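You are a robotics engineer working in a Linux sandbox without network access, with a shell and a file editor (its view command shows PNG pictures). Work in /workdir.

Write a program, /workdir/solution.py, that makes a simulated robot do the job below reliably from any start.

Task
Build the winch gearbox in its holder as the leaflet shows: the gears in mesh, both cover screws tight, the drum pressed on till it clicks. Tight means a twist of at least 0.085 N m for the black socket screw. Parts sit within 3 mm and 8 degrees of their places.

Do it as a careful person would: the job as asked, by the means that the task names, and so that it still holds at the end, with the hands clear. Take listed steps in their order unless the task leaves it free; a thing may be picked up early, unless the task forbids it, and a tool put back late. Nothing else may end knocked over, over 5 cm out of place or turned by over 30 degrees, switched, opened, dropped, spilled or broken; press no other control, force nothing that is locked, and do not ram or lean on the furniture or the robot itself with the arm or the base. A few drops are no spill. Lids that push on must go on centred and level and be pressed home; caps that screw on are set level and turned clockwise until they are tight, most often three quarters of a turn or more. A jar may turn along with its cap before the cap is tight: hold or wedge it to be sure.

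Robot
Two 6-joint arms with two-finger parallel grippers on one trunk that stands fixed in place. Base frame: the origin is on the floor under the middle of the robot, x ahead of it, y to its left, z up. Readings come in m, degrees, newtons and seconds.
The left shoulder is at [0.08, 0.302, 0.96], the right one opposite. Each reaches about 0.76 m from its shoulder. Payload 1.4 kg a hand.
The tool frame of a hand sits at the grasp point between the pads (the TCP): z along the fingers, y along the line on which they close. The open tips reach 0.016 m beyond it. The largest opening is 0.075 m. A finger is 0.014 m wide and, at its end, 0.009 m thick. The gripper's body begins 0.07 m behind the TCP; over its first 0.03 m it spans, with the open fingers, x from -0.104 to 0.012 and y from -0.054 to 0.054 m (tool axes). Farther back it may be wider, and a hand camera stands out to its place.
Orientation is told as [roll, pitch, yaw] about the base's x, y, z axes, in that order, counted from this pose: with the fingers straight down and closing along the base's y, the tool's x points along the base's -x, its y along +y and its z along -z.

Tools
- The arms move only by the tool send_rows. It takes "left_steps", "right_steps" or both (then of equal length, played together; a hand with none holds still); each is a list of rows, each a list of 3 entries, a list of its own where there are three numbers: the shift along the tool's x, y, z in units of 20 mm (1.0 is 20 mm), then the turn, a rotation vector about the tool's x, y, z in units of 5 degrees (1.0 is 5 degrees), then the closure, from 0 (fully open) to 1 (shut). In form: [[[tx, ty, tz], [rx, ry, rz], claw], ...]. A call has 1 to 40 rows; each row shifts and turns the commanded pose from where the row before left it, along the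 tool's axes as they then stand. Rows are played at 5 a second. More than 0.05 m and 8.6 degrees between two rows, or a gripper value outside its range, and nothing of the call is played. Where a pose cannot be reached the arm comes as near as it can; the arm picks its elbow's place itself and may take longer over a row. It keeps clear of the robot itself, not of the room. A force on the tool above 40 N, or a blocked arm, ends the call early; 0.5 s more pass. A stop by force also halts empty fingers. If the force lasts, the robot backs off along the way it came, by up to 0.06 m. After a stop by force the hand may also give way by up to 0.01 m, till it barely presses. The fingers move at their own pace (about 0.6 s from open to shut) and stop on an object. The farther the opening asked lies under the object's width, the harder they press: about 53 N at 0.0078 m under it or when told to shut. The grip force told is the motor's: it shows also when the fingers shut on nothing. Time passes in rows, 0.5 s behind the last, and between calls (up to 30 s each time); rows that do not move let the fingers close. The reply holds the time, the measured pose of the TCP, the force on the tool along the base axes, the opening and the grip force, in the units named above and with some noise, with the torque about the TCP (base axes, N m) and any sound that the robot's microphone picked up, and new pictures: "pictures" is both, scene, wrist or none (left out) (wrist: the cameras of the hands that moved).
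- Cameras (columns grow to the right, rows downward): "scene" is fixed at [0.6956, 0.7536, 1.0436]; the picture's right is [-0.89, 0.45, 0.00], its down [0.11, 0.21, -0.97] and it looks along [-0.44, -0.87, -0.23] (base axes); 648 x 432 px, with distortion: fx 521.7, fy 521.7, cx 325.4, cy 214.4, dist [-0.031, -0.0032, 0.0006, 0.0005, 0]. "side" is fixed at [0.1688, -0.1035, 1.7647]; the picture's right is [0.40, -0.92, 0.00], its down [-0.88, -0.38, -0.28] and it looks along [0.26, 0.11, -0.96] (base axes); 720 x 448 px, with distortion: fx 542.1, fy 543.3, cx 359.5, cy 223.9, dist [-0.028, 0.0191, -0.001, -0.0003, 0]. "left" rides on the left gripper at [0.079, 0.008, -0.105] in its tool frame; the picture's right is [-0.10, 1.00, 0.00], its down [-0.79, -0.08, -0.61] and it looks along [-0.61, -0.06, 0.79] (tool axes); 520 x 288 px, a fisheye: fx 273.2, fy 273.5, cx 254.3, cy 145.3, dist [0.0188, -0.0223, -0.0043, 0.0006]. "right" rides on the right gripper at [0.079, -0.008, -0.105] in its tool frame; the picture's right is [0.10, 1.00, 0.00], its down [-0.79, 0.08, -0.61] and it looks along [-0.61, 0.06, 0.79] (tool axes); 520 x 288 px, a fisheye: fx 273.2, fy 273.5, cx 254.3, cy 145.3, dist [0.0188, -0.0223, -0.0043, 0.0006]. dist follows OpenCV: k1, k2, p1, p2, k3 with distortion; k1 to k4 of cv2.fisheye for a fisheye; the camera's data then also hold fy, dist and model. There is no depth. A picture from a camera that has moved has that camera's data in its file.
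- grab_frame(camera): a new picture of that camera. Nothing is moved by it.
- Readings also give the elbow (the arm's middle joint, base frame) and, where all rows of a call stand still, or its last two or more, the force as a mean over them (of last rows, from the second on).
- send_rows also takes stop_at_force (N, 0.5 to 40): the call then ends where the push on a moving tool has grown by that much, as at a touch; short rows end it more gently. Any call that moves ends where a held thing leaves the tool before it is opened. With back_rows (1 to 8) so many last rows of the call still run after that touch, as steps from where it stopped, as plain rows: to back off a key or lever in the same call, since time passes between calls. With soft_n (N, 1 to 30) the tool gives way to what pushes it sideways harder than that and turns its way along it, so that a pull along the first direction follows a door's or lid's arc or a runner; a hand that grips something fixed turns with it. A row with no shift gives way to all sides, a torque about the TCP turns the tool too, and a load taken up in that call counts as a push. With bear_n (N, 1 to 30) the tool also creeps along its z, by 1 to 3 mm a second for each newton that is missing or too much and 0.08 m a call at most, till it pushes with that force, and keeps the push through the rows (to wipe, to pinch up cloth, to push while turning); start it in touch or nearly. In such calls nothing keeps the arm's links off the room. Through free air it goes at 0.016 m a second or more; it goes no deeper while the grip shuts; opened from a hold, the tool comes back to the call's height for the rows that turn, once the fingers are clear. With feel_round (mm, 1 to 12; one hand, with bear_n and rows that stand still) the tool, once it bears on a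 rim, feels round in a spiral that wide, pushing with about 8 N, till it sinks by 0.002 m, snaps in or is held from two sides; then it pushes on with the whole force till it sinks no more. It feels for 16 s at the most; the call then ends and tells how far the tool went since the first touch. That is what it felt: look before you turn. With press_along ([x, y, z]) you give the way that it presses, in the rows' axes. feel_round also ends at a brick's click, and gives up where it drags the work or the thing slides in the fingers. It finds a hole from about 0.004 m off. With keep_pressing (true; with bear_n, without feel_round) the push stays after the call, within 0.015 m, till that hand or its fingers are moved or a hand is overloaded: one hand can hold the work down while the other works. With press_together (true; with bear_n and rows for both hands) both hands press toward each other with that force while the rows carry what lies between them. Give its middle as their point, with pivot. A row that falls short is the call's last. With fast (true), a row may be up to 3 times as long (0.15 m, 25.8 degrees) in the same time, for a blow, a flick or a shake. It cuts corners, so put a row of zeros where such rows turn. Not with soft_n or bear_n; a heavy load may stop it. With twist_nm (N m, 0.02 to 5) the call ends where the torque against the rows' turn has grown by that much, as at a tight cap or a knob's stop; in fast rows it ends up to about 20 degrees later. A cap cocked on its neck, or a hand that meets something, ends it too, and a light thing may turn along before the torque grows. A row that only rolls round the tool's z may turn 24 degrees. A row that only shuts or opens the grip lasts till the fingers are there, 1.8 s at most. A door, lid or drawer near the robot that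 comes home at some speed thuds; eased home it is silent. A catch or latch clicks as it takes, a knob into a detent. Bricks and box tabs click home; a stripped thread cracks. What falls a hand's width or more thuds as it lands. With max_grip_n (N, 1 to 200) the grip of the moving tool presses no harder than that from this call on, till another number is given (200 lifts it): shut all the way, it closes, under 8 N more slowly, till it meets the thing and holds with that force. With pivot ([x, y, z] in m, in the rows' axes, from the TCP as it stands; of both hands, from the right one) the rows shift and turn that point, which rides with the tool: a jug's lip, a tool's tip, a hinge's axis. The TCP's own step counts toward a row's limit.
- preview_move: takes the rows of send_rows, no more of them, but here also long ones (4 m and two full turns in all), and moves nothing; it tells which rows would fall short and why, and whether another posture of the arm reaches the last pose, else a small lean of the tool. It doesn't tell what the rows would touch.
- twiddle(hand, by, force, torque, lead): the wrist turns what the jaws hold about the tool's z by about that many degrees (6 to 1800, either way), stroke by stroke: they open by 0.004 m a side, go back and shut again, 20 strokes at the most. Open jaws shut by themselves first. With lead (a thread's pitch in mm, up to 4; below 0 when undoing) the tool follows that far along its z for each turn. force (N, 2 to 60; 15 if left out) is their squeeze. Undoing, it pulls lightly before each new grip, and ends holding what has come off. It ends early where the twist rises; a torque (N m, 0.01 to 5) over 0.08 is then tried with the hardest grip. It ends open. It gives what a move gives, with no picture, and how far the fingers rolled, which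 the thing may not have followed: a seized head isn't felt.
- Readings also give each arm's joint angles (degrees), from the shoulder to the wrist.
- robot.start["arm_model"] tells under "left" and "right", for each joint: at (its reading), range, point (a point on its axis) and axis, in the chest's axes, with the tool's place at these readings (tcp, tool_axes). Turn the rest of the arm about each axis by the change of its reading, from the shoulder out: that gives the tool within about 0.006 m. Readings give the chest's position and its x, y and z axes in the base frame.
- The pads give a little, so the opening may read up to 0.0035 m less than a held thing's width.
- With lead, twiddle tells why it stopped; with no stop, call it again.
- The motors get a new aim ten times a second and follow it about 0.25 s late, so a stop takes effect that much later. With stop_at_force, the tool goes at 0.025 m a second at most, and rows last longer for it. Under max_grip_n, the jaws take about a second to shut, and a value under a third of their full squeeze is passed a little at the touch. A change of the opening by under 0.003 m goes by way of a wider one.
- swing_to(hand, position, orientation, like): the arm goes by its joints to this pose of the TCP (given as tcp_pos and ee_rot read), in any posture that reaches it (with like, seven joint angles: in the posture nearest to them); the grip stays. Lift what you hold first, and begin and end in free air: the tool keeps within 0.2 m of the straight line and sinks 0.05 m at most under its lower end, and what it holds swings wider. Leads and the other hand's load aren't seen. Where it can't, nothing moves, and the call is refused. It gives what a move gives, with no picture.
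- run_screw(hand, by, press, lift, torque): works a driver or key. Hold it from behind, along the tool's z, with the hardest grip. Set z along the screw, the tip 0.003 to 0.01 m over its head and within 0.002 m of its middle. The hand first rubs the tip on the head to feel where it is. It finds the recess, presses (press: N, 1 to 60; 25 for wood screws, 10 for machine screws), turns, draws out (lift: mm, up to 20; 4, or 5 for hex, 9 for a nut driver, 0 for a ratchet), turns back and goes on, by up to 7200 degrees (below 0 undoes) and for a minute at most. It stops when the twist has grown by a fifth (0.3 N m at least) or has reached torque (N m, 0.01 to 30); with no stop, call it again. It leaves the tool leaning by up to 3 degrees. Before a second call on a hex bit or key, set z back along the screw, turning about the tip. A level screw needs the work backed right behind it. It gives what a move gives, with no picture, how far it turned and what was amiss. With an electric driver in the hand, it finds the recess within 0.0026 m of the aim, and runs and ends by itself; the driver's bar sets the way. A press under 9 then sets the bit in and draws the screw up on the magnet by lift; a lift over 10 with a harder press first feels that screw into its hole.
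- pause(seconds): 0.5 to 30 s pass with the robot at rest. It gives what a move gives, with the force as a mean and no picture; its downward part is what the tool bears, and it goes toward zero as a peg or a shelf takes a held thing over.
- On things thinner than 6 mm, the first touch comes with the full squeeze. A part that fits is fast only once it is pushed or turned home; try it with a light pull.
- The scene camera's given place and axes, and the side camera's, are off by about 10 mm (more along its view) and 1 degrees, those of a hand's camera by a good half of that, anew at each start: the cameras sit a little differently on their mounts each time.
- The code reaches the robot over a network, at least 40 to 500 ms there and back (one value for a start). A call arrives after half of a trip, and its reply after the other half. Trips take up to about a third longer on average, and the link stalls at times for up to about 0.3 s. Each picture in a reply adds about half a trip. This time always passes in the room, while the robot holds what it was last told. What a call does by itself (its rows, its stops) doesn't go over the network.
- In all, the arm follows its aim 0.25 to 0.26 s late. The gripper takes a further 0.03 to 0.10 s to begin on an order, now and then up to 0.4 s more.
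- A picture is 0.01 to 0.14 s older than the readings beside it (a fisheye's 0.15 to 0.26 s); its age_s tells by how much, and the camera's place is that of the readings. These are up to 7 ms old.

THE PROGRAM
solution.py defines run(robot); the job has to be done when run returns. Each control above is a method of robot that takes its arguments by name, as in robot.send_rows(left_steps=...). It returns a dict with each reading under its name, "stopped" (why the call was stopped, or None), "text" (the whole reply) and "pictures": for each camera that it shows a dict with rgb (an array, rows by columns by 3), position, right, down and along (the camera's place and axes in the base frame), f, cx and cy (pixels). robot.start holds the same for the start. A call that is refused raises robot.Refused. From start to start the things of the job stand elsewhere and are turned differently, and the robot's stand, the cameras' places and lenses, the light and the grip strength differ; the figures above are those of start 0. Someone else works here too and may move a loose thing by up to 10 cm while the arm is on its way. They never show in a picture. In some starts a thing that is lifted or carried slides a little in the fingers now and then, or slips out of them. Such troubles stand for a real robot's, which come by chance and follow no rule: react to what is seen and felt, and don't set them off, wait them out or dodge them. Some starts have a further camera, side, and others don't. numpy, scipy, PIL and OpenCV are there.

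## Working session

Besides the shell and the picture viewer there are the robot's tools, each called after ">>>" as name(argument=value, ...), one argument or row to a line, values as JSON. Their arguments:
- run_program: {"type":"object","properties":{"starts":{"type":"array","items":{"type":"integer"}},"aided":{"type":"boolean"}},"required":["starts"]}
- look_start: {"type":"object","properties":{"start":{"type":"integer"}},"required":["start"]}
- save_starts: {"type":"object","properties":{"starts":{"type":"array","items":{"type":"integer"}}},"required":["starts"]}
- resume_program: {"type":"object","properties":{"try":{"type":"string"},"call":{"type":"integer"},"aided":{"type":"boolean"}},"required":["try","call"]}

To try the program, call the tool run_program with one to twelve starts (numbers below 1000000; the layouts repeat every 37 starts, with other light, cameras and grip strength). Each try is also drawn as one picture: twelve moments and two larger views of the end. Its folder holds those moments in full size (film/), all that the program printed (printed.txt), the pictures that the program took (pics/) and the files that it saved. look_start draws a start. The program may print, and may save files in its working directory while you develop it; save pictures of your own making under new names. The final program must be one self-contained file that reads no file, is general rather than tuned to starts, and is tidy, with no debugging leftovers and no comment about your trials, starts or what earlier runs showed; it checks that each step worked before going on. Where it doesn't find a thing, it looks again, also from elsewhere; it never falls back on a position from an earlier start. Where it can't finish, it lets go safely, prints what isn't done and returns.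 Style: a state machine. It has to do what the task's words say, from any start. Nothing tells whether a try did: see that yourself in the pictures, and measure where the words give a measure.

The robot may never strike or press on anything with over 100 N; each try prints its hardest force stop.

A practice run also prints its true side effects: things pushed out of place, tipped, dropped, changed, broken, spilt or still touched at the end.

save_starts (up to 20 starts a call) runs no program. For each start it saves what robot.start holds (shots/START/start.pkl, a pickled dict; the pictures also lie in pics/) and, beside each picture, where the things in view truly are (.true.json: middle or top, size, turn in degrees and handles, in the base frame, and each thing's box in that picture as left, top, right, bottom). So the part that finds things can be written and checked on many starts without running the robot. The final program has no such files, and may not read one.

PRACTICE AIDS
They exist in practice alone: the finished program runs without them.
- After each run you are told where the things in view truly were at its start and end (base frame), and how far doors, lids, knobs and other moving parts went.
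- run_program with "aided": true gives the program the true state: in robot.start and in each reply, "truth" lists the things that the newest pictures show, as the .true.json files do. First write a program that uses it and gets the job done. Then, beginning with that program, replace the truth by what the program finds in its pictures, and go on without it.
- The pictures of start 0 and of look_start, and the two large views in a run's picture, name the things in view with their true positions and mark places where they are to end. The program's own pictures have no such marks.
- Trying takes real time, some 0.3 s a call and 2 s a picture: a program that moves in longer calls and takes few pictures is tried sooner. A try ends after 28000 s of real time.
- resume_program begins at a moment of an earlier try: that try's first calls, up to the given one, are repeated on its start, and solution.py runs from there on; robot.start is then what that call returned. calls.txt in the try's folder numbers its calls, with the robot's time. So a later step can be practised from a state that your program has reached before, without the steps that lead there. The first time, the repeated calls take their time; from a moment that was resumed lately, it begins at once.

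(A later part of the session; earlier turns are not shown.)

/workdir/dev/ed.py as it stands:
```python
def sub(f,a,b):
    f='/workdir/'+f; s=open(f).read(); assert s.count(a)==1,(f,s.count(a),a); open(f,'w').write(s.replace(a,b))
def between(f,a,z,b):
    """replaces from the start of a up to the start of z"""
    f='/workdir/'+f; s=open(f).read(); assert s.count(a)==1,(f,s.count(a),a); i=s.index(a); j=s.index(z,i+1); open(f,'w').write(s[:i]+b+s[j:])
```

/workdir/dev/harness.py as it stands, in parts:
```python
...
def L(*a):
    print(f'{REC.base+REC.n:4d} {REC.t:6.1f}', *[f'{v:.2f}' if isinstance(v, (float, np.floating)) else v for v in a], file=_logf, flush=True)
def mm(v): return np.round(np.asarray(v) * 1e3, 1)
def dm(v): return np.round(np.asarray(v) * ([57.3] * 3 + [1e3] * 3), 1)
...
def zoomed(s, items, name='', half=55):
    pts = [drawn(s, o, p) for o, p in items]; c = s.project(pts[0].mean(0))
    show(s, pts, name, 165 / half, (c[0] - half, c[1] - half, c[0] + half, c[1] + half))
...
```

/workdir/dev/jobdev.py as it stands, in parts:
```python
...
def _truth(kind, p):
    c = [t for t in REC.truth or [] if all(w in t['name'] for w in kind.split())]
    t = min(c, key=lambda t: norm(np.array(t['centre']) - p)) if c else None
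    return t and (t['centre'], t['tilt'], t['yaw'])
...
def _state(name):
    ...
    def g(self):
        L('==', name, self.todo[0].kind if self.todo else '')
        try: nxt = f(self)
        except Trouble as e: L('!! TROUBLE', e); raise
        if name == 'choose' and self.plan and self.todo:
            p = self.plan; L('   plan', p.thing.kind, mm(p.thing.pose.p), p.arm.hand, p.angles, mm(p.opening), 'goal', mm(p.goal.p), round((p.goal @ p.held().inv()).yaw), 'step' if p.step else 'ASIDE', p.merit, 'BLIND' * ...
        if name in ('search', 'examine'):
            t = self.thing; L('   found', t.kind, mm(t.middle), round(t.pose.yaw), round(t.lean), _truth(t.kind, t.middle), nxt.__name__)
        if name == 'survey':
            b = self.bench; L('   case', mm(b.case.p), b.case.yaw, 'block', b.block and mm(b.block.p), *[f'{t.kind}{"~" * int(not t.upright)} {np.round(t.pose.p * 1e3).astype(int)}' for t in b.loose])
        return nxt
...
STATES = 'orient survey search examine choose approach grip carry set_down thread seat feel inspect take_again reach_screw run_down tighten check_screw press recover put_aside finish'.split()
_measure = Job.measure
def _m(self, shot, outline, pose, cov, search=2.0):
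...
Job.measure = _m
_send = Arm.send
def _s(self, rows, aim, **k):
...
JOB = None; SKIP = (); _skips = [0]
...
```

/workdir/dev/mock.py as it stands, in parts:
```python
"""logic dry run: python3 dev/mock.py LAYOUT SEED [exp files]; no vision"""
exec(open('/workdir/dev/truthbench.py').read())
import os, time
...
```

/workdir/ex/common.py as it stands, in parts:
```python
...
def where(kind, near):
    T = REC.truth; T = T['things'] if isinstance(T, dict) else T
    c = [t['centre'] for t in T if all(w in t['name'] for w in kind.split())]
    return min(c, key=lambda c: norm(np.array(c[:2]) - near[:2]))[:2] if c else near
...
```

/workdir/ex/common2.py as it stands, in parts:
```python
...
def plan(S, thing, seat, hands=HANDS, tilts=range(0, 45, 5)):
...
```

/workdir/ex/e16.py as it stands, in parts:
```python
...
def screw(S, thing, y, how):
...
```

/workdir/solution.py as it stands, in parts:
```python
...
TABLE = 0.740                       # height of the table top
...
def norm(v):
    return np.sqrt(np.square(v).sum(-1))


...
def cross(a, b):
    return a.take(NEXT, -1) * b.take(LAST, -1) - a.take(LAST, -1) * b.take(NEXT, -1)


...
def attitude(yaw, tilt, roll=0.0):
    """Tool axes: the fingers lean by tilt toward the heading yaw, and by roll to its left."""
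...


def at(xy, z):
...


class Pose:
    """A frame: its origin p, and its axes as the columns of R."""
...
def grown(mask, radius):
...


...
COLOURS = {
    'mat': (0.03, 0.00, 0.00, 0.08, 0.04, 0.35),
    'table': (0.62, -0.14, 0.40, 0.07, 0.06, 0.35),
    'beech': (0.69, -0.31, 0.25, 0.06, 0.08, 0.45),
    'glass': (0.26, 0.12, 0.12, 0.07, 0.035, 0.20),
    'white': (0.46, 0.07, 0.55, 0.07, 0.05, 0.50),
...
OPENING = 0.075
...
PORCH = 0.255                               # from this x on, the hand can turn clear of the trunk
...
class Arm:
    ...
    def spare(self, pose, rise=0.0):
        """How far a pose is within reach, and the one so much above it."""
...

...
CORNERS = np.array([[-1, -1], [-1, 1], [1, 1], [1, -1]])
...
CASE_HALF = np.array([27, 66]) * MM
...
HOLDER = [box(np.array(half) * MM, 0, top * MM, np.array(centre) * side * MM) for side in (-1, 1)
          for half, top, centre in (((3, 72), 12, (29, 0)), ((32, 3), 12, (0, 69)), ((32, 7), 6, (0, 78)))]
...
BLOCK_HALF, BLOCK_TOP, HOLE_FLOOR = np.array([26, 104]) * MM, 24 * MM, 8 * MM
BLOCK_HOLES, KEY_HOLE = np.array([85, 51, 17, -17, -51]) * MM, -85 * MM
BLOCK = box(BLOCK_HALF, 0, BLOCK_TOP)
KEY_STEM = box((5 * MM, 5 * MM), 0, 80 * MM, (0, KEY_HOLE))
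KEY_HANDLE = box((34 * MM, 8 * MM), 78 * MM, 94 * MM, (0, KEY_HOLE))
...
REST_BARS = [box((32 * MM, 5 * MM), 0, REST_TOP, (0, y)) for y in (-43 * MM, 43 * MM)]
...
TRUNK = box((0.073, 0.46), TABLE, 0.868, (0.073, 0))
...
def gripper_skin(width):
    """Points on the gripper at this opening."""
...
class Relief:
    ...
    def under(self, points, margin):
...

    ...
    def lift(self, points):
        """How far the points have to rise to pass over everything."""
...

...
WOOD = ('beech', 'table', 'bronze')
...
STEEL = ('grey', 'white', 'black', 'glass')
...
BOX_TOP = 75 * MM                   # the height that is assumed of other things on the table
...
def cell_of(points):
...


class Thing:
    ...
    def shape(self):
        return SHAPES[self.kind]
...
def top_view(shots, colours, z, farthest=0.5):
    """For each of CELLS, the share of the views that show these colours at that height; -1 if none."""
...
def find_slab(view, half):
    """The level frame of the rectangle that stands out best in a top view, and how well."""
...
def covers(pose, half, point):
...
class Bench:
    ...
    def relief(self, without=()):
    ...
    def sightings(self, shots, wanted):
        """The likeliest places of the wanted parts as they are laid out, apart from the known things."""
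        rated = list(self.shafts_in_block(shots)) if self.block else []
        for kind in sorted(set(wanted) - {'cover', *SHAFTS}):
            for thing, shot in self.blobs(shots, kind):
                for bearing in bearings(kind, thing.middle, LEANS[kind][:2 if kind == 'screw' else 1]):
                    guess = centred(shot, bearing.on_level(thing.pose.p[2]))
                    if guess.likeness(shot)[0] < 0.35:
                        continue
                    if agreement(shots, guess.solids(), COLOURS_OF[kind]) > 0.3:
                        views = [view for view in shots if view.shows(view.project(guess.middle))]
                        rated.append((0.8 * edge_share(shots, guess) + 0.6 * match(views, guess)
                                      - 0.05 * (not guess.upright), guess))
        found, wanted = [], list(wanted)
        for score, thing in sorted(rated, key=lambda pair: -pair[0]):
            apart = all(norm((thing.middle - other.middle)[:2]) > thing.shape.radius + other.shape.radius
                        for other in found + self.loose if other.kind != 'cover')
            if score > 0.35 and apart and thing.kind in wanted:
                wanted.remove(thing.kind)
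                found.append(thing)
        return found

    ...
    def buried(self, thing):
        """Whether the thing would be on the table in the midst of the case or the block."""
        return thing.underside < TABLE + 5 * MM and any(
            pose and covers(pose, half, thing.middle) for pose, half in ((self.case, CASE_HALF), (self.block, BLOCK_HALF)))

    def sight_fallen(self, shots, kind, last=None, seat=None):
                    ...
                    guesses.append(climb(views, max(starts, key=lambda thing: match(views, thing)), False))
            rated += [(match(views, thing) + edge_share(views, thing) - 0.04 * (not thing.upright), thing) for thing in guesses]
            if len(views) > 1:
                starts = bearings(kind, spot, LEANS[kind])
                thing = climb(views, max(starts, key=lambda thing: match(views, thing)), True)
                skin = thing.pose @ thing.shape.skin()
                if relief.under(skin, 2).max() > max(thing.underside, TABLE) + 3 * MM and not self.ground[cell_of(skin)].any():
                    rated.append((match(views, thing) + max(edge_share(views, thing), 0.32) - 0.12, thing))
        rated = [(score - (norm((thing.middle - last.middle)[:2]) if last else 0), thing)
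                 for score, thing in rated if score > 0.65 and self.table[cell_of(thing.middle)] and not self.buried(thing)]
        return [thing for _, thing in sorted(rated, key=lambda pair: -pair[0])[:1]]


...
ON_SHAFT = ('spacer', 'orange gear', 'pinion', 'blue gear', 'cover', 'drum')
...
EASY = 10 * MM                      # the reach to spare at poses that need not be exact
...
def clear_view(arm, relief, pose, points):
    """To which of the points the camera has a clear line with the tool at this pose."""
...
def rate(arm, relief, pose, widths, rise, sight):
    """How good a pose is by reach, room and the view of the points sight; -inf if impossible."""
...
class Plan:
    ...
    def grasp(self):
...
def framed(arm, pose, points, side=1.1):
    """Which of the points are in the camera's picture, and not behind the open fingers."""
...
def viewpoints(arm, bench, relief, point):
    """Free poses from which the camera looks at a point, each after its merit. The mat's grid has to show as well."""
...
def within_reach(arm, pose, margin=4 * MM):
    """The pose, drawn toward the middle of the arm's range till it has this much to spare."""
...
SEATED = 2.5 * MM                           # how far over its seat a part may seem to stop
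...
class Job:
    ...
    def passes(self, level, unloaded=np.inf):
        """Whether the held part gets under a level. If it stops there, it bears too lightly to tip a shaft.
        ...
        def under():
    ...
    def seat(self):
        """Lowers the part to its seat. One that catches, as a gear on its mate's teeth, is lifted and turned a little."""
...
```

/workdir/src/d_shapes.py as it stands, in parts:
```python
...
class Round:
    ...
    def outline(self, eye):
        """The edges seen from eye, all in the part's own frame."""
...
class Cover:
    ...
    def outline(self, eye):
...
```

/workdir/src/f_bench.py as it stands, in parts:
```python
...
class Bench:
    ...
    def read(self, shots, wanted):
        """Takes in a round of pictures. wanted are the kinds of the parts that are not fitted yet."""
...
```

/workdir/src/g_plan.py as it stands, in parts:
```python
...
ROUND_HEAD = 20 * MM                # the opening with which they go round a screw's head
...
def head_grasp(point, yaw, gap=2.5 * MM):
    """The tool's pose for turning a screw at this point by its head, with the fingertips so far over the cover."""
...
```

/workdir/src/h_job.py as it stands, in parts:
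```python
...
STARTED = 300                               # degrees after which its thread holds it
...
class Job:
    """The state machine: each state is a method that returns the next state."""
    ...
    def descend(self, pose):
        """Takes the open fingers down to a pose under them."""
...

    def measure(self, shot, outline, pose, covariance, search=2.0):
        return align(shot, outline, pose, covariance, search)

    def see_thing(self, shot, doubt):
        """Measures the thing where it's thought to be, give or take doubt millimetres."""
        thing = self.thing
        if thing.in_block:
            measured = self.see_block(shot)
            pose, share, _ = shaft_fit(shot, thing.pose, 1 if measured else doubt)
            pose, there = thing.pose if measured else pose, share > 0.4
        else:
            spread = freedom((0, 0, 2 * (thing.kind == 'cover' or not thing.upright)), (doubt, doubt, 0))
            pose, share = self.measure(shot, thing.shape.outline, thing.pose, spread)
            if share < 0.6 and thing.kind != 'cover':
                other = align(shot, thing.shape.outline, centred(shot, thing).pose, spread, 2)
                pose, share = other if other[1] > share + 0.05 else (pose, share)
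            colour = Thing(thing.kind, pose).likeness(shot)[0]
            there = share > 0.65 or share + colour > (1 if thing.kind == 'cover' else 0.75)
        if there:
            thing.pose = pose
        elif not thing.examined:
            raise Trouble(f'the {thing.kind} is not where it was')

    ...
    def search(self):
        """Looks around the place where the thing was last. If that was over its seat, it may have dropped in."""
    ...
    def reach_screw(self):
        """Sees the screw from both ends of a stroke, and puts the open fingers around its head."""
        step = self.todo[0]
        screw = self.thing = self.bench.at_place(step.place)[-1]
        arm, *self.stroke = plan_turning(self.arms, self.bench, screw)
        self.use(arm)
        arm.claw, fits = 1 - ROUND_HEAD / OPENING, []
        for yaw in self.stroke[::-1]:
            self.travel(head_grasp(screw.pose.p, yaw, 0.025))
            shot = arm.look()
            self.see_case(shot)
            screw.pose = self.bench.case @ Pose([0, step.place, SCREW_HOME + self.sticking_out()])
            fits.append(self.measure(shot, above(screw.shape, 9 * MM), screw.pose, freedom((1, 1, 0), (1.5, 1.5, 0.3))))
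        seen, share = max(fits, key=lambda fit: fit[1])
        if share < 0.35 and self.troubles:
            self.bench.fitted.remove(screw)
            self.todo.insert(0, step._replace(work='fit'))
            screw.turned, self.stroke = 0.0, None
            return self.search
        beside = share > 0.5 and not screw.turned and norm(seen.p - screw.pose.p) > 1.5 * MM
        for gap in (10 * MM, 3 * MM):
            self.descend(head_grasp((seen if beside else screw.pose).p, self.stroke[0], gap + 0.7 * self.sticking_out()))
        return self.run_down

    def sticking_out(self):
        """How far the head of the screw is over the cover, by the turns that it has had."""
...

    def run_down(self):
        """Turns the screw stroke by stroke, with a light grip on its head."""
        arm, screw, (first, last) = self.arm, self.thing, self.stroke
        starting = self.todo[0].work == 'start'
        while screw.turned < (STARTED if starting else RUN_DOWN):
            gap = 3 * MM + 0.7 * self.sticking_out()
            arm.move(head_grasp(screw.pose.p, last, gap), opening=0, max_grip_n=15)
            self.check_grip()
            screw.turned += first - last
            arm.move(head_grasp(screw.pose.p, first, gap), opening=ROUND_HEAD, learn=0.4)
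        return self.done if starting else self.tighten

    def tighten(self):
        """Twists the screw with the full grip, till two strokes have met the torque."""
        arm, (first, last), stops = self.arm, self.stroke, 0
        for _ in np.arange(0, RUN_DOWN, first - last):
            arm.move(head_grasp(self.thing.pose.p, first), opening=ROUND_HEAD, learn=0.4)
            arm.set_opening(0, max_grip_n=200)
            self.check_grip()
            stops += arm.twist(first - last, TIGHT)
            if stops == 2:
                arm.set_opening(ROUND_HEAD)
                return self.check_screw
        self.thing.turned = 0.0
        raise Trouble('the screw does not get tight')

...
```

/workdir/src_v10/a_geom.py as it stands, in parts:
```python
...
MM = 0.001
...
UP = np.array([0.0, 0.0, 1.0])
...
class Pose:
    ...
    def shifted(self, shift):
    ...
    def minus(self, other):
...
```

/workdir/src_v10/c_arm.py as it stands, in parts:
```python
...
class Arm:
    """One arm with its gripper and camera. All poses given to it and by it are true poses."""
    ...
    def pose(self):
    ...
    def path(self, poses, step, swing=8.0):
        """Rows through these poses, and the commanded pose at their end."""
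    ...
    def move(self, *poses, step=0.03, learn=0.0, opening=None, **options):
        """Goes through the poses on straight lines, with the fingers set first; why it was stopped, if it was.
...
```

```bash
cd /workdir && cat > /tmp/q.py <<'EOF'
import re,glob,numpy as np
for f in sorted(glob.glob('/workdir/runs/043_*/log.txt')):
    seg=[];out=[]
    for l in open(f):
        if '== run_down' in l or '== tighten' in l:
            seg=[]; out.append((l.split('==')[1].split()[0][0],seg))
        m=re.search(r'(run_down move|tighten twist|tighten set_opening) \d+ \[([^\]]*)\] F \[([^\]]*)\] w ([-\d.]+)',l)
        if m and float(m[4])<12 and 'set_op' not in m[1]: seg.append((float(m[2].split()[2])-803.8,float(m[3].split()[2]),float(m[4])))
    print(f[18:26])
    for k,s in out:
        if s: print('  ',k,' '.join(f'{z:.1f}/{w:.1f}' for z,F,w in s),'| F',int(max(F for z,F,w in s)))
EOF
python3 /tmp/q.py
```

```text
start149
   r 3.9/8.7 3.4/8.3 4.1/8.9 | F 2
   r 4.0/8.6 2.4/9.0 1.9/8.5 2.4/8.8 2.2/8.7 2.1/8.9 2.3/8.9 2.1/8.6 3.3/8.8 2.0/8.8 1.7/8.4 2.1/8.6 1.3/8.8 1.6/9.0 2.7/8.9 | F 6
   t 1.4/7.9 2.8/7.3 | F 0
   r 4.0/9.3 3.6/9.0 4.2/8.3 3.1/8.7 2.9/9.0 3.2/9.3 3.4/8.2 3.5/7.7 3.0/8.9 | F 4
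   t 3.7/7.5 2.5/7.5 | F 1
start154
   r 4.9/8.6 3.7/8.7 3.4/9.0 | F 6
   r 4.1/9.0 4.2/8.7 5.0/9.2 5.5/8.0 6.4/8.8 5.8/8.2 5.8/8.0 5.9/8.2 5.6/8.1 5.2/8.9 5.9/8.0 5.4/8.3 5.1/7.8 5.2/8.0 6.8/0.1 | F 2
   r 1.4/8.9 | F 2
   t 1.2/8.2 2.6/8.3 1.4/8.1 | F 1
   r 4.3/8.5 3.3/9.2 4.0/8.2 3.8/8.2 4.1/8.1 3.7/8.0 3.8/8.2 3.9/7.5 | F 2
   t 4.8/7.2 2.6/7.4 | F 1
start160
   r 3.3/8.9 2.3/9.3 2.4/8.6 | F 3
   r 3.5/8.5 3.2/9.0 3.8/9.0 2.4/9.0 4.4/8.9 4.2/7.6 3.5/8.9 3.3/9.2 3.6/8.1 3.6/9.1 3.6/8.1 3.1/8.8 3.8/8.1 | F 4
   t 4.0/7.6 3.5/7.3 | F 1
   r 5.1/8.9 5.0/8.7 4.0/8.8 1.5/9.0 1.7/9.0 3.7/8.1 1.4/8.5 3.4/7.8 3.5/7.9 | F 5
   t 3.7/7.6 3.3/7.3 | F 3
start162
   r 4.4/9.0 3.8/8.7 2.9/8.7 | F 1
   r 4.6/8.9 3.4/8.7 3.7/9.2 4.0/9.0 3.5/9.0 3.5/8.7 3.5/8.9 3.8/8.7 3.8/9.0 2.9/8.6 1.6/9.1 1.9/8.6 2.6/9.0 2.9/8.1 2.4/9.3 | F 3
   t 1.5/8.0 2.9/7.4 | F 1
   r 3.6/9.0 2.5/8.5 1.8/8.9 1.9/8.7 2.8/8.6 1.8/8.9 1.7/8.9 2.0/8.7 | F 4
   t 3.4/8.3 2.9/8.1 | F 1
start168
   r 4.4/8.2 3.6/8.8 5.3/7.9 | F 4
   r 4.2/9.1 4.7/8.6 5.4/8.7 4.8/8.0 4.4/9.1 5.0/8.1 5.3/8.7 5.1/8.0 4.8/9.2 5.0/7.9 4.4/8.3 3.8/8.2 3.5/9.0 3.3/8.1 3.2/8.3 | F 5
   t 4.4/7.6 2.7/7.6 | F 1
   r 4.7/8.3 4.4/8.8 6.4/7.5 4.7/8.1 5.7/7.6 | F 4
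   r 2.4/8.6 3.2/8.0 2.5/9.3 | F 5
   t 3.7/7.8 4.2/7.9 | F 0
start172
   r 3.7/8.8 3.8/8.9 4.3/8.4 | F 1
   r 4.7/8.4 3.7/8.9 5.5/7.6 5.5/7.9 5.2/8.1 4.7/8.3 5.0/8.4 5.2/7.6 5.1/7.4 4.9/7.9 4.6/7.6 6.1/0.0 | F 6
   r 3.2/8.1 | F -1
   t 1.8/8.3 2.8/8.0 | F 1
   r 3.9/9.2 1.1/9.1 2.0/8.8 2.5/9.1 1.7/8.7 1.2/9.0 1.5/8.9 1.7/8.6 | F 5
   t 2.8/7.9 3.1/8.1 | F 0
start176
   r 4.8/8.5 5.5/8.6 5.7/7.6 | F 2
   r 4.3/8.9 4.7/9.0 4.7/8.7 5.9/8.0 5.2/9.2 5.0/9.1 5.4/7.6 5.1/7.7 5.8/7.9 5.2/8.1 4.5/7.9 4.4/7.9 4.3/8.1 4.7/7.4 4.4/7.4 3.7/8.1 3.0/9.1 | F 6
   t 3.3/8.7 3.3/7.4 2.2/8.7 | F 2
   r 3.8/8.3 3.8/8.8 4.0/8.6 4.7/8.3 5.1/8.2 5.5/8.3 5.5/8.2 | F 7
   r 1.4/9.0 | F 2
   t 1.5/8.3 3.9/8.0 | F 1
start178
   r 4.0/8.4 4.3/8.9 4.2/8.9 | F 1
   r 4.2/8.8 4.0/8.8 3.6/9.0 3.3/9.0 4.3/8.8 2.8/8.7 4.0/8.9 2.6/9.0 3.2/8.7 4.1/9.0 3.9/8.2 2.8/9.0 3.2/8.2 3.7/8.7 3.2/8.0 | F 3
   t 3.5/8.0 2.6/7.6 | F 2
   r 3.7/8.8 3.1/9.3 2.5/9.2 1.2/8.5 1.6/8.6 1.2/9.1 0.5/9.5 1.5/9.2 0.8/9.1 | F 2
   t 2.6/7.4 2.2/7.3 | F 1
start179
start180
   r 5.2/8.0 2.9/8.9 4.3/8.6 | F 6
   r 4.1/9.4 2.4/8.9 3.1/9.0 2.8/8.7 2.1/9.1 2.7/8.3 2.5/9.2 2.4/8.5 3.5/8.6 2.8/8.7 2.4/8.7 2.0/8.9 2.0/9.0 1.5/8.6 1.2/9.0 | F 3
   t 1.2/8.3 2.4/7.3 | F 1
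   r 4.4/7.7 1.4/8.5 2.7/8.9 4.1/8.0 2.7/8.7 3.3/8.2 3.2/8.0 2.5/9.3 | F 7
   t 3.7/7.3 2.9/8.3 | F 0
start183
   r 3.7/9.0 2.7/8.9 2.4/8.9 | F 1
   r 4.3/8.7 3.8/8.9 3.9/9.1 4.1/8.8 3.7/9.1 4.2/8.5 2.7/8.5 2.8/8.9 2.1/8.9 2.6/8.5 2.4/9.0 2.6/8.6 2.7/9.1 2.9/7.7 2.9/9.2 | F 5
   t 2.2/7.8 2.8/7.6 | F 0
   r 2.9/8.9 4.5/8.8 4.9/8.3 4.6/8.0 5.4/7.6 5.4/8.1 5.3/7.6 6.7/0.0 | F 4
   r 1.7/8.9 | F 3
   t 1.6/7.9 2.1/8.0 | F 0
start184
   r 4.4/8.7 4.9/9.0 5.5/8.9 | F 3
   r 4.1/9.1 3.8/8.5 4.0/9.0 3.5/8.6 3.4/9.1 3.6/9.1 4.0/8.7 3.8/7.6 3.1/9.0 3.3/7.8 3.1/8.8 2.2/8.1 3.1/8.9 2.9/8.2 2.6/8.7 | F 3
   t 2.7/7.5 2.3/7.1 | F 0
   r 3.1/8.7 2.4/8.6 2.8/9.0 3.1/9.0 1.6/8.7 1.2/8.6 1.6/8.5 1.7/8.8 1.3/8.6 | F 2
   t 2.0/7.9 2.8/7.8 | F 2
```

```bash
cd /workdir && python3 - <<'EOF'
import sys; sys.path.insert(0,'/workdir/dev')
from ed import *
F='src/f_bench.py'; J='src/h_job.py'
sub(J,"        if share < 0.35 and self.troubles:\n","        if share < 0.35 and self.troubles > (0 if screw.turned < STARTED else 2):\n")
sub(J,'''        for gap in (10 * MM, 3 * MM):
            self.descend(head_grasp((seen if beside else screw.pose).p, self.stroke[0], gap + 0.7 * self.sticking_out()))
''','''        for over in (7 * MM, 0):
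            self.descend(self.on_head(self.stroke[0], (seen if beside else screw.pose).p).shifted(UP * over))
''')
sub(J,'''    def run_down(self):''','''    def on_head(self, yaw, point=None):
        """The tool's pose with this heading and the fingertips around the head of the screw."""
        return head_grasp(self.thing.pose.p if point is None else point, yaw, 2.3 * MM + 0.6 * self.sticking_out())

    def run_down(self):''')
sub(J,'''            gap = 3 * MM + 0.7 * self.sticking_out()
            arm.move(head_grasp(screw.pose.p, last, gap), opening=0, max_grip_n=15)
''','''            arm.move(self.on_head(last), opening=0, max_grip_n=15)
''')
sub(J,"            arm.move(head_grasp(screw.pose.p, first, gap), opening=ROUND_HEAD, learn=0.4)","            arm.move(self.on_head(first), opening=ROUND_HEAD, learn=0.4)")
sub(J,"            arm.move(head_grasp(self.thing.pose.p, first), opening=ROUND_HEAD, learn=0.4)","            arm.move(self.on_head(first), opening=ROUND_HEAD, learn=0.4)")
EOF
cat dev/mock.py
```

```text
"""logic dry run: python3 dev/mock.py LAYOUT SEED [exp files]; no vision"""
exec(open('/workdir/dev/truthbench.py').read())
import os, time
os.makedirs('/tmp/mock', exist_ok=True); os.chdir('/tmp/mock')
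LAY, rng = int(sys.argv[1]), np.random.default_rng(int(sys.argv[2]))
for f in ['dev/harness.py', 'dev/jobdev.py'] + sys.argv[3:]: exec(compile(open('/workdir/' + f).read(), f, 'exec'))
from scipy.spatial.transform import Rotation
TRUE, _ = full_bench(LAY); ERR = float(os.environ.get('ERR', .7)); SLIP = float(os.environ.get('SLIP', 0))
class Mock:
    class Refused(Exception): pass
    def __init__(s):
        s.start = pickle.load(open(f'/workdir/shots/{LAY}/start.pkl', 'rb')); s.t = 0
        s.pose = {h: Arm(s, h).reading() for h in HANDS}; s.w = {h: .075 for h in HANDS}; s.held = None; s.fit = []
    def reply(s, stopped=None, text=''):
        o = {'t': s.t, 'stopped': stopped, 'text': text, 'pictures': {h: s.start['pictures'][h] for h in HANDS}}
        for h in HANDS:
            o.update({h + '_tcp_pos': s.pose[h].p.tolist(), h + '_ee_rot': Rotation.from_matrix(s.pose[h].R @ FINGERS_DOWN).as_euler('xyz', degrees=True).tolist(), h + '_gripper_width': s.w[h], h + '_wrist_force': [0, 0, 0], h + '_wrist_torque': [0, 0, 0], h + '_gripper_force': 0})
        return o
    def floor(s, th, p, was):
        l = TRUE.case.inv() @ p
        for st in LEAFLET:
            off = norm(l[:2] - [0, st.place])
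            if st.kind == th.kind and off < .006:
                if was > TABLE + st.entry - .001 and off > .001: return TABLE + st.entry
                if st.kind in CATCHES and was > TABLE + st.seat + .008 and s.teeth: return TABLE + st.seat + .009
                return TABLE + st.seat
        return TABLE
    def send_rows(s, left_steps=None, right_steps=None, **k):
        h, rows = ('left', left_steps) if left_steps else ('right', right_steps); assert 0 < len(rows) <= 40; s.t += 1.1; s.teeth = rng.random() < .5
        for t, r, c in rows:
            t, r = np.array(t) * .02, np.array(r) * 5; assert norm(t) <= .0501 and (norm(r) <= 8.6 or (norm(r[:2]) + norm(t) < 1e-6 and norm(r) <= 24)) and 0 <= c <= 1, (t, r, c); s.t += .2
            old = s.pose[h]; new = old @ Pose(t, turn(np.radians(r))); s.pose[h] = new; w = OPENING * (1 - c)
            if s.held and s.held[0] == h:
                _, th, rel = s.held
                slip = norm(t) > .01 and rng.random() < SLIP or (w > s.w[h] + .002 and norm(t) > .001)
                if w > s.w[h] + .002 or slip:
                    p = (old @ rel).p; s.teeth = rng.random() < .2; z = s.floor(th, p, p[2]); s.held = None
                    if z > TABLE: th.pose = Pose(at(p, z), spin(th.pose.yaw))
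                    elif slip:
                        rl = TRUE.relief([th])
                        while True:
                            q = laid(th.kind, p + at(rng.normal(0, .04, 2), 0), rng.uniform(0, 360), rng.choice(LEANS[th.kind])).on_level(TABLE)
                            if q.middle[0] > .2 and rl.under(q.pose @ q.shape.skin(), 3).max() <= TABLE: break
                        th.pose = q.pose; L('#### SLIP', th.kind, mm(q.middle), round(q.pose.yaw), round(q.lean))
                    else: th.pose = th.rested().pose
                    if c == 1: s.w[h] = 0; return s.reply('the held thing left the tool')
                else:
                    th.pose = new @ rel; z = s.floor(th, th.pose.p, (old @ rel).p[2])
                    if th.underside < z - 1e-4:
                        s.pose[h] = new.shifted(UP * (z - th.underside)); th.pose = s.pose[h] @ rel
                        if 'stop_at_force' in k: return s.reply('the force on the tool changed by as much as was asked')
                    continue
            tip = new @ np.array([0, 0, .0125])
            near = [th for th in TRUE.loose if norm((th.middle - tip)[:2]) < (.014 if th.upright and th.kind != 'cover' else .03) and th.underside - .002 < min((new @ HEEL)[2], (new @ TOE)[2]) < max(s_[:, 2].max() for s_ in th.solids())]
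            if near and w < s.w[h] - .001 and c == 1 and s.w[h] > grip_of(near[0]).width:
                th = min(near, key=lambda th: abs(tip[2] - th.pose.p[2] - GRIPS[th.kind].height)); s.w[h] = grip_of(th).width - .0015
                if th.kind in REVERSIBLE and th.pose.R[:, 2] @ JOB.thing.pose.R[:, 2] < 0: th.reverse()
                s.held = h, th, between_pads(th, new); continue
            s.w[h] = w
            if w < .0095 and 'stop_at_force' in k:
                low = (new @ HEEL)[2]; tops = [th.pose.p[2] + th.shape.height for th in TRUE.loose if norm((th.middle - tip)[:2]) < .012 and (w < .005 or 'shaft' not in th.kind)]
                if tops and low < max(tops): s.pose[h] = new.shifted(UP * (max(tops) - low)); return s.reply('the force on the tool changed by as much as was asked')
        if 'twist_nm' in k and rng.random() < .5: return s.reply('the torque grew')
        return dict(s.reply(), heard='snap' if s.held and s.held[1].kind == 'drum' and s.held[1].pose.p[2] < .7925 and rng.random() < .5 else None)
    def grab_frame(s, camera): return s.reply()
    def preview_move(s, **k): return s.reply()
    def pause(s, seconds): return s.reply()
    def twiddle(s, hand, **k): s.w[hand] = .018; return s.reply(None, 'twist')
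Correction.true = lambda s, p: p; Correction.read = lambda s, p, rounds=4: p
def _look(self, picture=None):
    sh = Shot(self.robot.start['pictures'][self.hand], self.pose @ self.nominal); sh.tool = self.pose; sh.located = True; return sh
Arm.look = _look; Arm.snap = lambda s: None; zoomed = lambda *a, **k: None
align = lambda shot, outline, pose, cov, search=0: (pose, .7)
def _see(self, shot, doubt):
    thing = self.thing
    c = [t for t in TRUE.loose if t.kind == thing.kind and norm(t.middle - thing.middle) < .01]
    if not c: raise Trouble('not where it was')
    thing.pose = thing.pose.shifted(c[0].middle - thing.middle + at(rng.normal(0, ERR * MM, 2), 0))
Job.see_thing = _see; Job.is_screw = lambda *a: False
def _loose(self): return [Thing(t.kind, Pose(t.pose.p, t.pose.R)) for t in TRUE.loose if not covers(TRUE.case, CASE_HALF, t.middle)]
def orient(self):
    for a in self.arms: a.mount = a.nominal
    self.use(self.arms[0]); self.bench = copy.copy(TRUE); self.bench.fitted = []; return self.survey
def survey(self): self.bench.loose = _loose(self); return self.choose
def _again(self, shots, lost, seat=None):
    self.loose = [t for t in self.loose if t is not lost]
    c = [t for t in _loose(self) if t.kind == lost.kind and all(norm(t.middle - o.middle) > .005 for o in self.loose)]
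    if c: lost.pose = min(c, key=lambda t: norm(t.middle - lost.middle)).pose
    self.loose.append(lost); return bool(c)
Job.orient = orient; Job.survey = survey; Bench.find_again = _again
t0 = time.time(); run(Mock()); print('sim', round(REC.t), 'calls', REC.n, 'real', round(time.time() - t0), 'left', len(JOB.todo))
```

```bash
cd /workdir && python3 - <<'EOF'
import sys,re; sys.path.insert(0,'/workdir/dev')
from ed import *
J='src/h_job.py'
between(J,'''    def measure(self''','''    def see_thing(''','')
s=open(J).read(); s=s.replace('self.measure(','align('); open(J,'w').write(s)
s=open('dev/jobdev.py').read()
a=s.index('_measure = Job.measure'); b=s.index('_send = Arm.send')
s=s[:a]+'''_align = align
def align(shot, outline, pose, cov, search=0):
    out, share = _align(shot, outline, pose, cov, search); who = sys._getframe(1).f_code.co_name
    if who not in ('see_thing', 'see_case', 'inspect', 'reach_screw', 'check_screw'): return out, share
    L('     ', who, mm(out.p), 'd', dm(out.minus(pose)), f'share {share:.2f}', '' if shot.located else 'UNLOCATED', _truth(JOB.thing.kind, out.p) or '' if who != 'see_case' else '')
    if who != 'see_case':
        big = np.ptp(outline(UP)[0], axis=0).max() > .06; zoomed(shot, [(outline, out)], who, 165 if big else 70)
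    return out, share
'''+s[b:]
s=s.replace("t = self.thing; L('   found', t.kind,","t = self.thing; L('   found', t.kind, round(t.evidence, 2),")
open('dev/jobdev.py','w').write(s)
s=open('dev/mock.py').read(); s=s.replace("Job.is_screw = lambda *a: False","Bench.tell_apart = lambda *a: None"); open('dev/mock.py','w').write(s)
EOF
grep -n "align(" src/h_job.py; cat src/*.py > /tmp/all.py; python3 -m pyflakes /tmp/all.py 2>&1 | head; awk 'length>120{print FILENAME": "FNR": "length}' src/*.py | wc -l;  awk 'length>125{print FILENAME": "FNR": "length}' src/*.py | wc -l; python3 - <<'EOF'
import ast,re,collections
s=open('/tmp/all.py').read(); t=ast.parse(s)
names=set()
for n in ast.walk(t):
    if isinstance(n,(ast.FunctionDef,ast.ClassDef)): names.add(n.name)
    if isinstance(n,ast.Name) and isinstance(n.ctx,ast.Store): names.add(n.id)
    if isinstance(n,ast.Attribute) and isinstance(n.ctx,ast.Store): names.add(n.attr)
    if isinstance(n,ast.arg): names.add(n.arg)
loads=collections.Counter([n.id for n in ast.walk(t) if isinstance(n,ast.Name) and isinstance(n.ctx,ast.Load)]+[n.attr for n in ast.walk(t) if isinstance(n,ast.Attribute) and isinstance(n.ctx,ast.Load)])
print('unused',sorted(n for n in names if not loads[n]))
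for f in ast.walk(t):
    if isinstance(f,ast.FunctionDef):
        st={n.id for n in ast.walk(f) if isinstance(n,ast.Name) and isinstance(n.ctx,ast.Store)}|{a.arg for a in ast.walk(f) if isinstance(a,ast.arg)}
        ld={n.id for n in ast.walk(f) if isinstance(n,ast.Name) and isinstance(n.ctx,ast.Load)}
        if st-ld-{'_','self'}: print(f.name,st-ld-{'_','self'})
EOF
```

```text
220:            pose, share = align(shot, thing.shape.outline, thing.pose, spread)
222:                other = align(shot, thing.shape.outline, centred(shot, thing).pose, spread, 2)
235:        pose, share = max((align(shot, block_outline, start, freedom((0, 0, 1.5), (2, 2, 0)), 2) for start in starts),
245:        pose, share = align(shot, case_outline, self.bench.case, freedom((0, 0, 0.5), (0.7, 0.7, 0)), 2)
517:        share = align(shot, thing.shape.outline, thing.pose, freedom((1, 1, 0.5), (0.5, 0.5, 1)), 2)[1]
546:            fits.append(align(shot, above(screw.shape, 9 * MM), screw.pose, freedom((1, 1, 0), (1.5, 1.5, 0.3))))
598:        pose, share = align(shot, above(screw.shape, 9 * MM), screw.pose, freedom((1, 1, 0), (0.3, 0.3, 2)))
python3.13: No module named pyflakes
22
6
unused ['_', '__init__', '__matmul__']
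case_outline {'eye'}
block_outline {'eye'}
```

```bash
cd /workdir && awk 'length>120{print FILENAME":"FNR": "$0}' src/*.py; for f in src/*.py; do echo "$f: $(head -3 $f | cat -A | cut -c1-30 | tr '\n' '|') ... $(tail -3 $f | cat -A | cut -c1-20| tr '\n' '|')"; done
```

```text
src/b_shot.py:131:     """For each pixel, the number of the likeliest of COLOURS. A blurred edge is black as far as it is more dark than light."""
src/e_relief.py:43:     return Pose(point + cross(UP, R[:, 1]) * ahead * np.interp(abs(tilt), (0, 20, 45), (6.5, 4, 0.5)) * MM - R @ corner, R)
src/f_bench.py:315:         key = find_slab(top_view(shots, ('red',), TABLE + KEY_HANDLE[:, 2].mean()), KEY_HANDLE.max(0)[:2] - (0, KEY_HOLE))[0]
src/f_bench.py:370:         heights = np.maximum(np.where(depth > 0, 1.45 * depth + 8 * MM, 0), grown(boxes | paper, 4) * (BOX_TOP + 5 * MM))
src/f_bench.py:432:             if thing.kind in wanted and all(norm((thing.middle - other.middle)[:2]) > thing.shape.radius + other.shape.radius
src/f_bench.py:445:         for pose, solids, colours in ((self.case, HOLDER, STEEL), (self.block, [BLOCK], WOOD), (self.rest, REST_BARS, WOOD),
src/f_bench.py:479:             pose and covers(pose, half, thing.middle) for pose, half in ((self.case, CASE_HALF), (self.block, BLOCK_HALF)))
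src/f_bench.py:508:                 if relief.under(skin, 2).max() > max(thing.underside, TABLE) + 3 * MM and not self.ground[cell_of(skin)].any():
src/f_bench.py:511:                  for score, thing in rated if score > 0.65 and self.table[cell_of(thing.middle)] and not self.buried(thing)]
src/g_plan.py:167:             plan.blind = not thing.upright or clear_view(arm, relief, plan.grasp().shifted(UP * 0.01), sight).mean() < 0.7
src/g_plan.py:330:             if framed(arm, pose, point, 0.6) and arm.spare(pose) > 0 and relief.lift(pose @ gripper_skin(OPENING)) < -0.012:
src/g_plan.py:357:              for corner in CORNERS for merit, pose in viewpoints(arm, bench, relief, at(point[:2] + 0.03 * corner, TABLE))]
src/g_plan.py:359:         _, pose, shown = views.pop(np.argmax([shown @ odds / (odds.sum() + 1e-9) + 0.08 * merit for merit, _, shown in views]))
src/g_plan.py:393:     porches = [pose.shifted([max(0, PORCH - pose.p[0]) * (pose.p[2] < TRUNK[:, 2].max()), 0, 0]) for pose in (start, goal)]
src/g_plan.py:427:         merits = np.array([rate(arm, relief, head_grasp(point, ahead + yaw), widths, 0.02, point[None]) for yaw in yaws])
src/h_job.py:15: ELSEWHERE = ((0, 0, 0, 0, 0), (0.05, -0.04, 0, 15, 0), (0.02, 0.04, 0, -15, 0), (0.07, 0, 0, -8, 5), (-0.01, -0.03, 0, 8, -5))
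src/h_job.py:37:     return within_reach(arm, Pose([max(origin[0] + x, 0.22), origin[1] + side * y, z], attitude(side * yaw, tilt)), EASY)
src/h_job.py:310:         if seat and (thing.upright and norm((thing.pose.p - seat.p)[:2]) < 3 * MM if found else thing.kind not in ON_SHAFT):
src/h_job.py:346:         self.thing = min((thing for thing in things if not thing.examined), key=lambda thing: thing.upright, default=None)
src/h_job.py:448:         """Lowers the part to its seat. One that catches, as a gear on its mate's teeth, is lifted and turned a little."""
src/h_job.py:457:             if self.height > step.seat + (SEATED if pitch else SEATED / 2) and (not pitch or self.passes(step.seat + 8 * MM)):
src/h_job.py:512:         """Sees whether the part, and the shaft in it, have stayed where they belong. In doubt, the fingers have to feel it."""
src/a_geom.py: """Builds the winch gearbox in|$|The hand cameras find their ow| ...         return np.de|$|$|
src/b_shot.py: # ----------------------------|# Pictures$|# ----------------------------| ...     return pose$|$|$|
src/c_arm.py: # ----------------------------|# The arms$|# ----------------------------| ...         return shot$|$|$|
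src/d_shapes.py: # ----------------------------|# The shapes of the parts, and|# ----------------------------| ...     contrast = norm(|    merit = (np.sqrt|    return shifts[np|
src/e_relief.py: # ----------------------------|# Room for the gripper$|# ----------------------------| ...         return (line|$|$|
src/f_bench.py: # ----------------------------|# Finding what is on the table|# ----------------------------| ...         rated = [(sc|                 for|        return [thin|
src/g_plan.py: $|$|# ----------------------------| ...     def promising(se|        away, chance|        return away.|
src/h_job.py: $|$|# ----------------------------| ... $|def run(robot):$|    Job(robot).run()|
```

```bash
cd /workdir && python3 - <<'EOF'
import sys,re,glob; sys.path.insert(0,'/workdir/dev')
from ed import *
B,E,F,G,J=('src/'+n+'.py' for n in ('b_shot','e_relief','f_bench','g_plan','h_job'))
sub(B,'''    """For each pixel, the number of the likeliest of COLOURS. A blurred edge is black as far as it is more dark than light."""''',
'''    """For each pixel, the number of the likeliest of COLOURS. The darker half of a black thing's blur is black."""''')
sub(E,'''    return Pose(point + cross(UP, R[:, 1]) * ahead * np.interp(abs(tilt), (0, 20, 45), (6.5, 4, 0.5)) * MM - R @ corner, R)''',
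'''    offset = ahead * np.interp(abs(tilt), (0, 20, 45), (6.5, 4, 0.5)) * MM
    return Pose(point + cross(UP, R[:, 1]) * offset - R @ corner, R)''')
sub(F,'''        key = find_slab(top_view(shots, ('red',), TABLE + KEY_HANDLE[:, 2].mean()), KEY_HANDLE.max(0)[:2] - (0, KEY_HOLE))[0]''',
'''        red = top_view(shots, ('red',), TABLE + KEY_HANDLE[:, 2].mean())
        key = find_slab(red, KEY_HANDLE.max(0)[:2] - (0, KEY_HOLE))[0]''')
sub(F,'''        heights = np.maximum(np.where(depth > 0, 1.45 * depth + 8 * MM, 0), grown(boxes | paper, 4) * (BOX_TOP + 5 * MM))''',
'''        heights = np.maximum((depth > 0) * (1.45 * depth + 8 * MM), grown(boxes | paper, 4) * (BOX_TOP + 5 * MM))''')
sub(F,'''            if thing.kind in wanted and all(norm((thing.middle - other.middle)[:2]) > thing.shape.radius + other.shape.radius
                                            for other in found + self.loose if other.kind != 'cover'):''',
'''            apart = all(norm((thing.middle - other.middle)[:2]) > thing.shape.radius + other.shape.radius
                        for other in found + self.loose if other.kind != 'cover')
            if apart and thing.kind in wanted:''')
sub(F,'''        for pose, solids, colours in ((self.case, HOLDER, STEEL), (self.block, [BLOCK], WOOD), (self.rest, REST_BARS, WOOD),
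                                      (self.block, [KEY_STEM, KEY_HANDLE], STEEL + ('red',))):''',
'''        for pose, solids, colours in ((self.case, HOLDER, STEEL), (self.rest, REST_BARS, WOOD),
                                      (self.block, [BLOCK], WOOD),
                                      (self.block, [KEY_STEM, KEY_HANDLE], STEEL + ('red',))):''')
sub(F,'''        return thing.underside < TABLE + 5 * MM and any(
            pose and covers(pose, half, thing.middle) for pose, half in ((self.case, CASE_HALF), (self.block, BLOCK_HALF)))''',
'''        slabs = (self.case, CASE_HALF), (self.block, BLOCK_HALF)
        return thing.underside < TABLE + 5 * MM and any(
            pose and covers(pose, half, thing.middle) for pose, half in slabs)''')
sub(F,'''                if relief.under(skin, 2).max() > max(thing.underside, TABLE) + 3 * MM and not self.ground[cell_of(skin)].any():''',
'''                propped = relief.under(skin, 2).max() > max(thing.underside, TABLE) + 3 * MM
                if propped and not self.ground[cell_of(skin)].any():''')
sub(F,'''        rated = [(score - (norm((thing.middle - last.middle)[:2]) if last else 0), thing)
                 for score, thing in rated if score > 0.65''','''        rated = [(score - (norm((thing.middle - last.middle)[:2]) if last else 0), thing) for score, thing in rated
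                 if score > 0.65''')
sub(G,'''            plan.blind = not thing.upright or clear_view(arm, relief, plan.grasp().shifted(UP * 0.01), sight).mean() < 0.7''',
'''            in_view = clear_view(arm, relief, plan.grasp().shifted(UP * 0.01), sight).mean()
            plan.blind = not thing.upright or in_view < 0.7''')
sub(G,'''            if framed(arm, pose, point, 0.6) and arm.spare(pose) > 0 and relief.lift(pose @ gripper_skin(OPENING)) < -0.012:''',
'''            if (framed(arm, pose, point, 0.6) and arm.spare(pose) > 0
                    and relief.lift(pose @ gripper_skin(OPENING)) < -0.012):''')
sub(G,'''             for corner in CORNERS for merit, pose in viewpoints(arm, bench, relief, at(point[:2] + 0.03 * corner, TABLE))]''',
'''             for corner in CORNERS
             for merit, pose in viewpoints(arm, bench, relief, at(point[:2] + 0.03 * corner, TABLE))]''')
sub(G,'''        _, pose, shown = views.pop(np.argmax([shown @ odds / (odds.sum() + 1e-9) + 0.08 * merit for merit, _, shown in views]))''',
'''        gains = [shown @ odds / (odds.sum() + 1e-9) + 0.08 * merit for merit, _, shown in views]
        _, pose, shown = views.pop(np.argmax(gains))''')
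sub(G,'''    porches = [pose.shifted([max(0, PORCH - pose.p[0]) * (pose.p[2] < TRUNK[:, 2].max()), 0, 0]) for pose in (start, goal)]''',
'''    porches = [pose.shifted([max(0, PORCH - pose.p[0]) * (pose.p[2] < TRUNK[:, 2].max()), 0, 0])
               for pose in (start, goal)]''')
sub(G,'''        merits = np.array([rate(arm, relief, head_grasp(point, ahead + yaw), widths, 0.02, point[None]) for yaw in yaws])
        options += [(merits[k:k + count].min()''','''        merits = [rate(arm, relief, head_grasp(point, ahead + yaw), widths, 0.02, point[None]) for yaw in yaws]
        options += [(min(merits[k:k + count])''')
sub(J,'''(0.02, 0.04, 0, -15, 0), (0.07, 0, 0, -8, 5), (-0.01''','''(0.02, 0.04, 0, -15, 0), (0.07, 0, 0, -8, 5),
             (-0.01''')
sub(J,'''    return within_reach(arm, Pose([max(origin[0] + x, 0.22), origin[1] + side * y, z], attitude(side * yaw, tilt)), EASY)''',
'''    place = [max(origin[0] + x, 0.22), origin[1] + side * y, z]
    return within_reach(arm, Pose(place, attitude(side * yaw, tilt)), EASY)''')
sub(J,'''        if seat and (thing.upright and norm((thing.pose.p - seat.p)[:2]) < 3 * MM if found else thing.kind not in ON_SHAFT):''',
'''        in_seat = seat and thing.upright and norm((thing.pose.p - seat.p)[:2]) < 3 * MM
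        if in_seat if found else seat and thing.kind not in ON_SHAFT:''')
sub(J,'''        self.thing = min((thing for thing in things if not thing.examined), key=lambda thing: thing.upright, default=None)''',
'''        unsure = [thing for thing in things if not thing.examined]
        self.thing = min(unsure, key=lambda thing: thing.upright, default=None)''')
sub(J,'''        """Lowers the part to its seat. One that catches, as a gear on its mate's teeth, is lifted and turned a little."""''',
'''        """Lowers the part to its seat. One that catches, as on its mate's teeth, is lifted and turned a little."""''')
sub(J,'''            if self.height > step.seat + (SEATED if pitch else SEATED / 2) and (not pitch or self.passes(step.seat + 8 * MM)):
''','''            high = self.height > step.seat + (SEATED if pitch else SEATED / 2)
            if high and (not pitch or self.passes(step.seat + 8 * MM)):
''')
sub(J,'''        """Sees whether the part, and the shaft in it, have stayed where they belong. In doubt, the fingers have to feel it."""''',
'''        """Sees whether the part and its shaft have stayed where they belong. In doubt, the fingers feel it."""''')
for f in sorted(glob.glob('src/*.py')):
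    s=open(f).read().strip('\n'); open(f,'w').write(s+('\n' if f==J else '\n\n\n'))
EOF
awk 'length>120{print FILENAME":"FNR": "$0}' src/*.py; cat src/*.py > solution.py; python3 -m py_compile solution.py; wc solution.py; grep -n "open(\|pickle\|truth\|import " solution.py
(for a in "3 1" "23 2" "27 3"; do python3 dev/mock.py $a ex/none.py | tail -2; done) & (for a in "13 1" "5 2" "31 4"; do SLIP=0.01 python3 dev/mock.py $a ex/none.py | tail -3; done); wait
```

```text
  2668  16478 128133 solution.py
9:import collections
10:import copy
11:import functools
12:import itertools
14:import cv2
15:import numpy as np
sim 866 calls 262 real 13 left 0
sim 951 calls 293 real 14 left 0
sim 895 calls 297 real 14 left 0
carry: the part has slipped out of the fingers
sim 1004 calls 307 real 17 left 0
sim 909 calls 293 real 13 left 0
carry: the part has slipped out of the fingers
carry: the part has slipped out of the fingers
sim 982 calls 298 real 19 left 0
```

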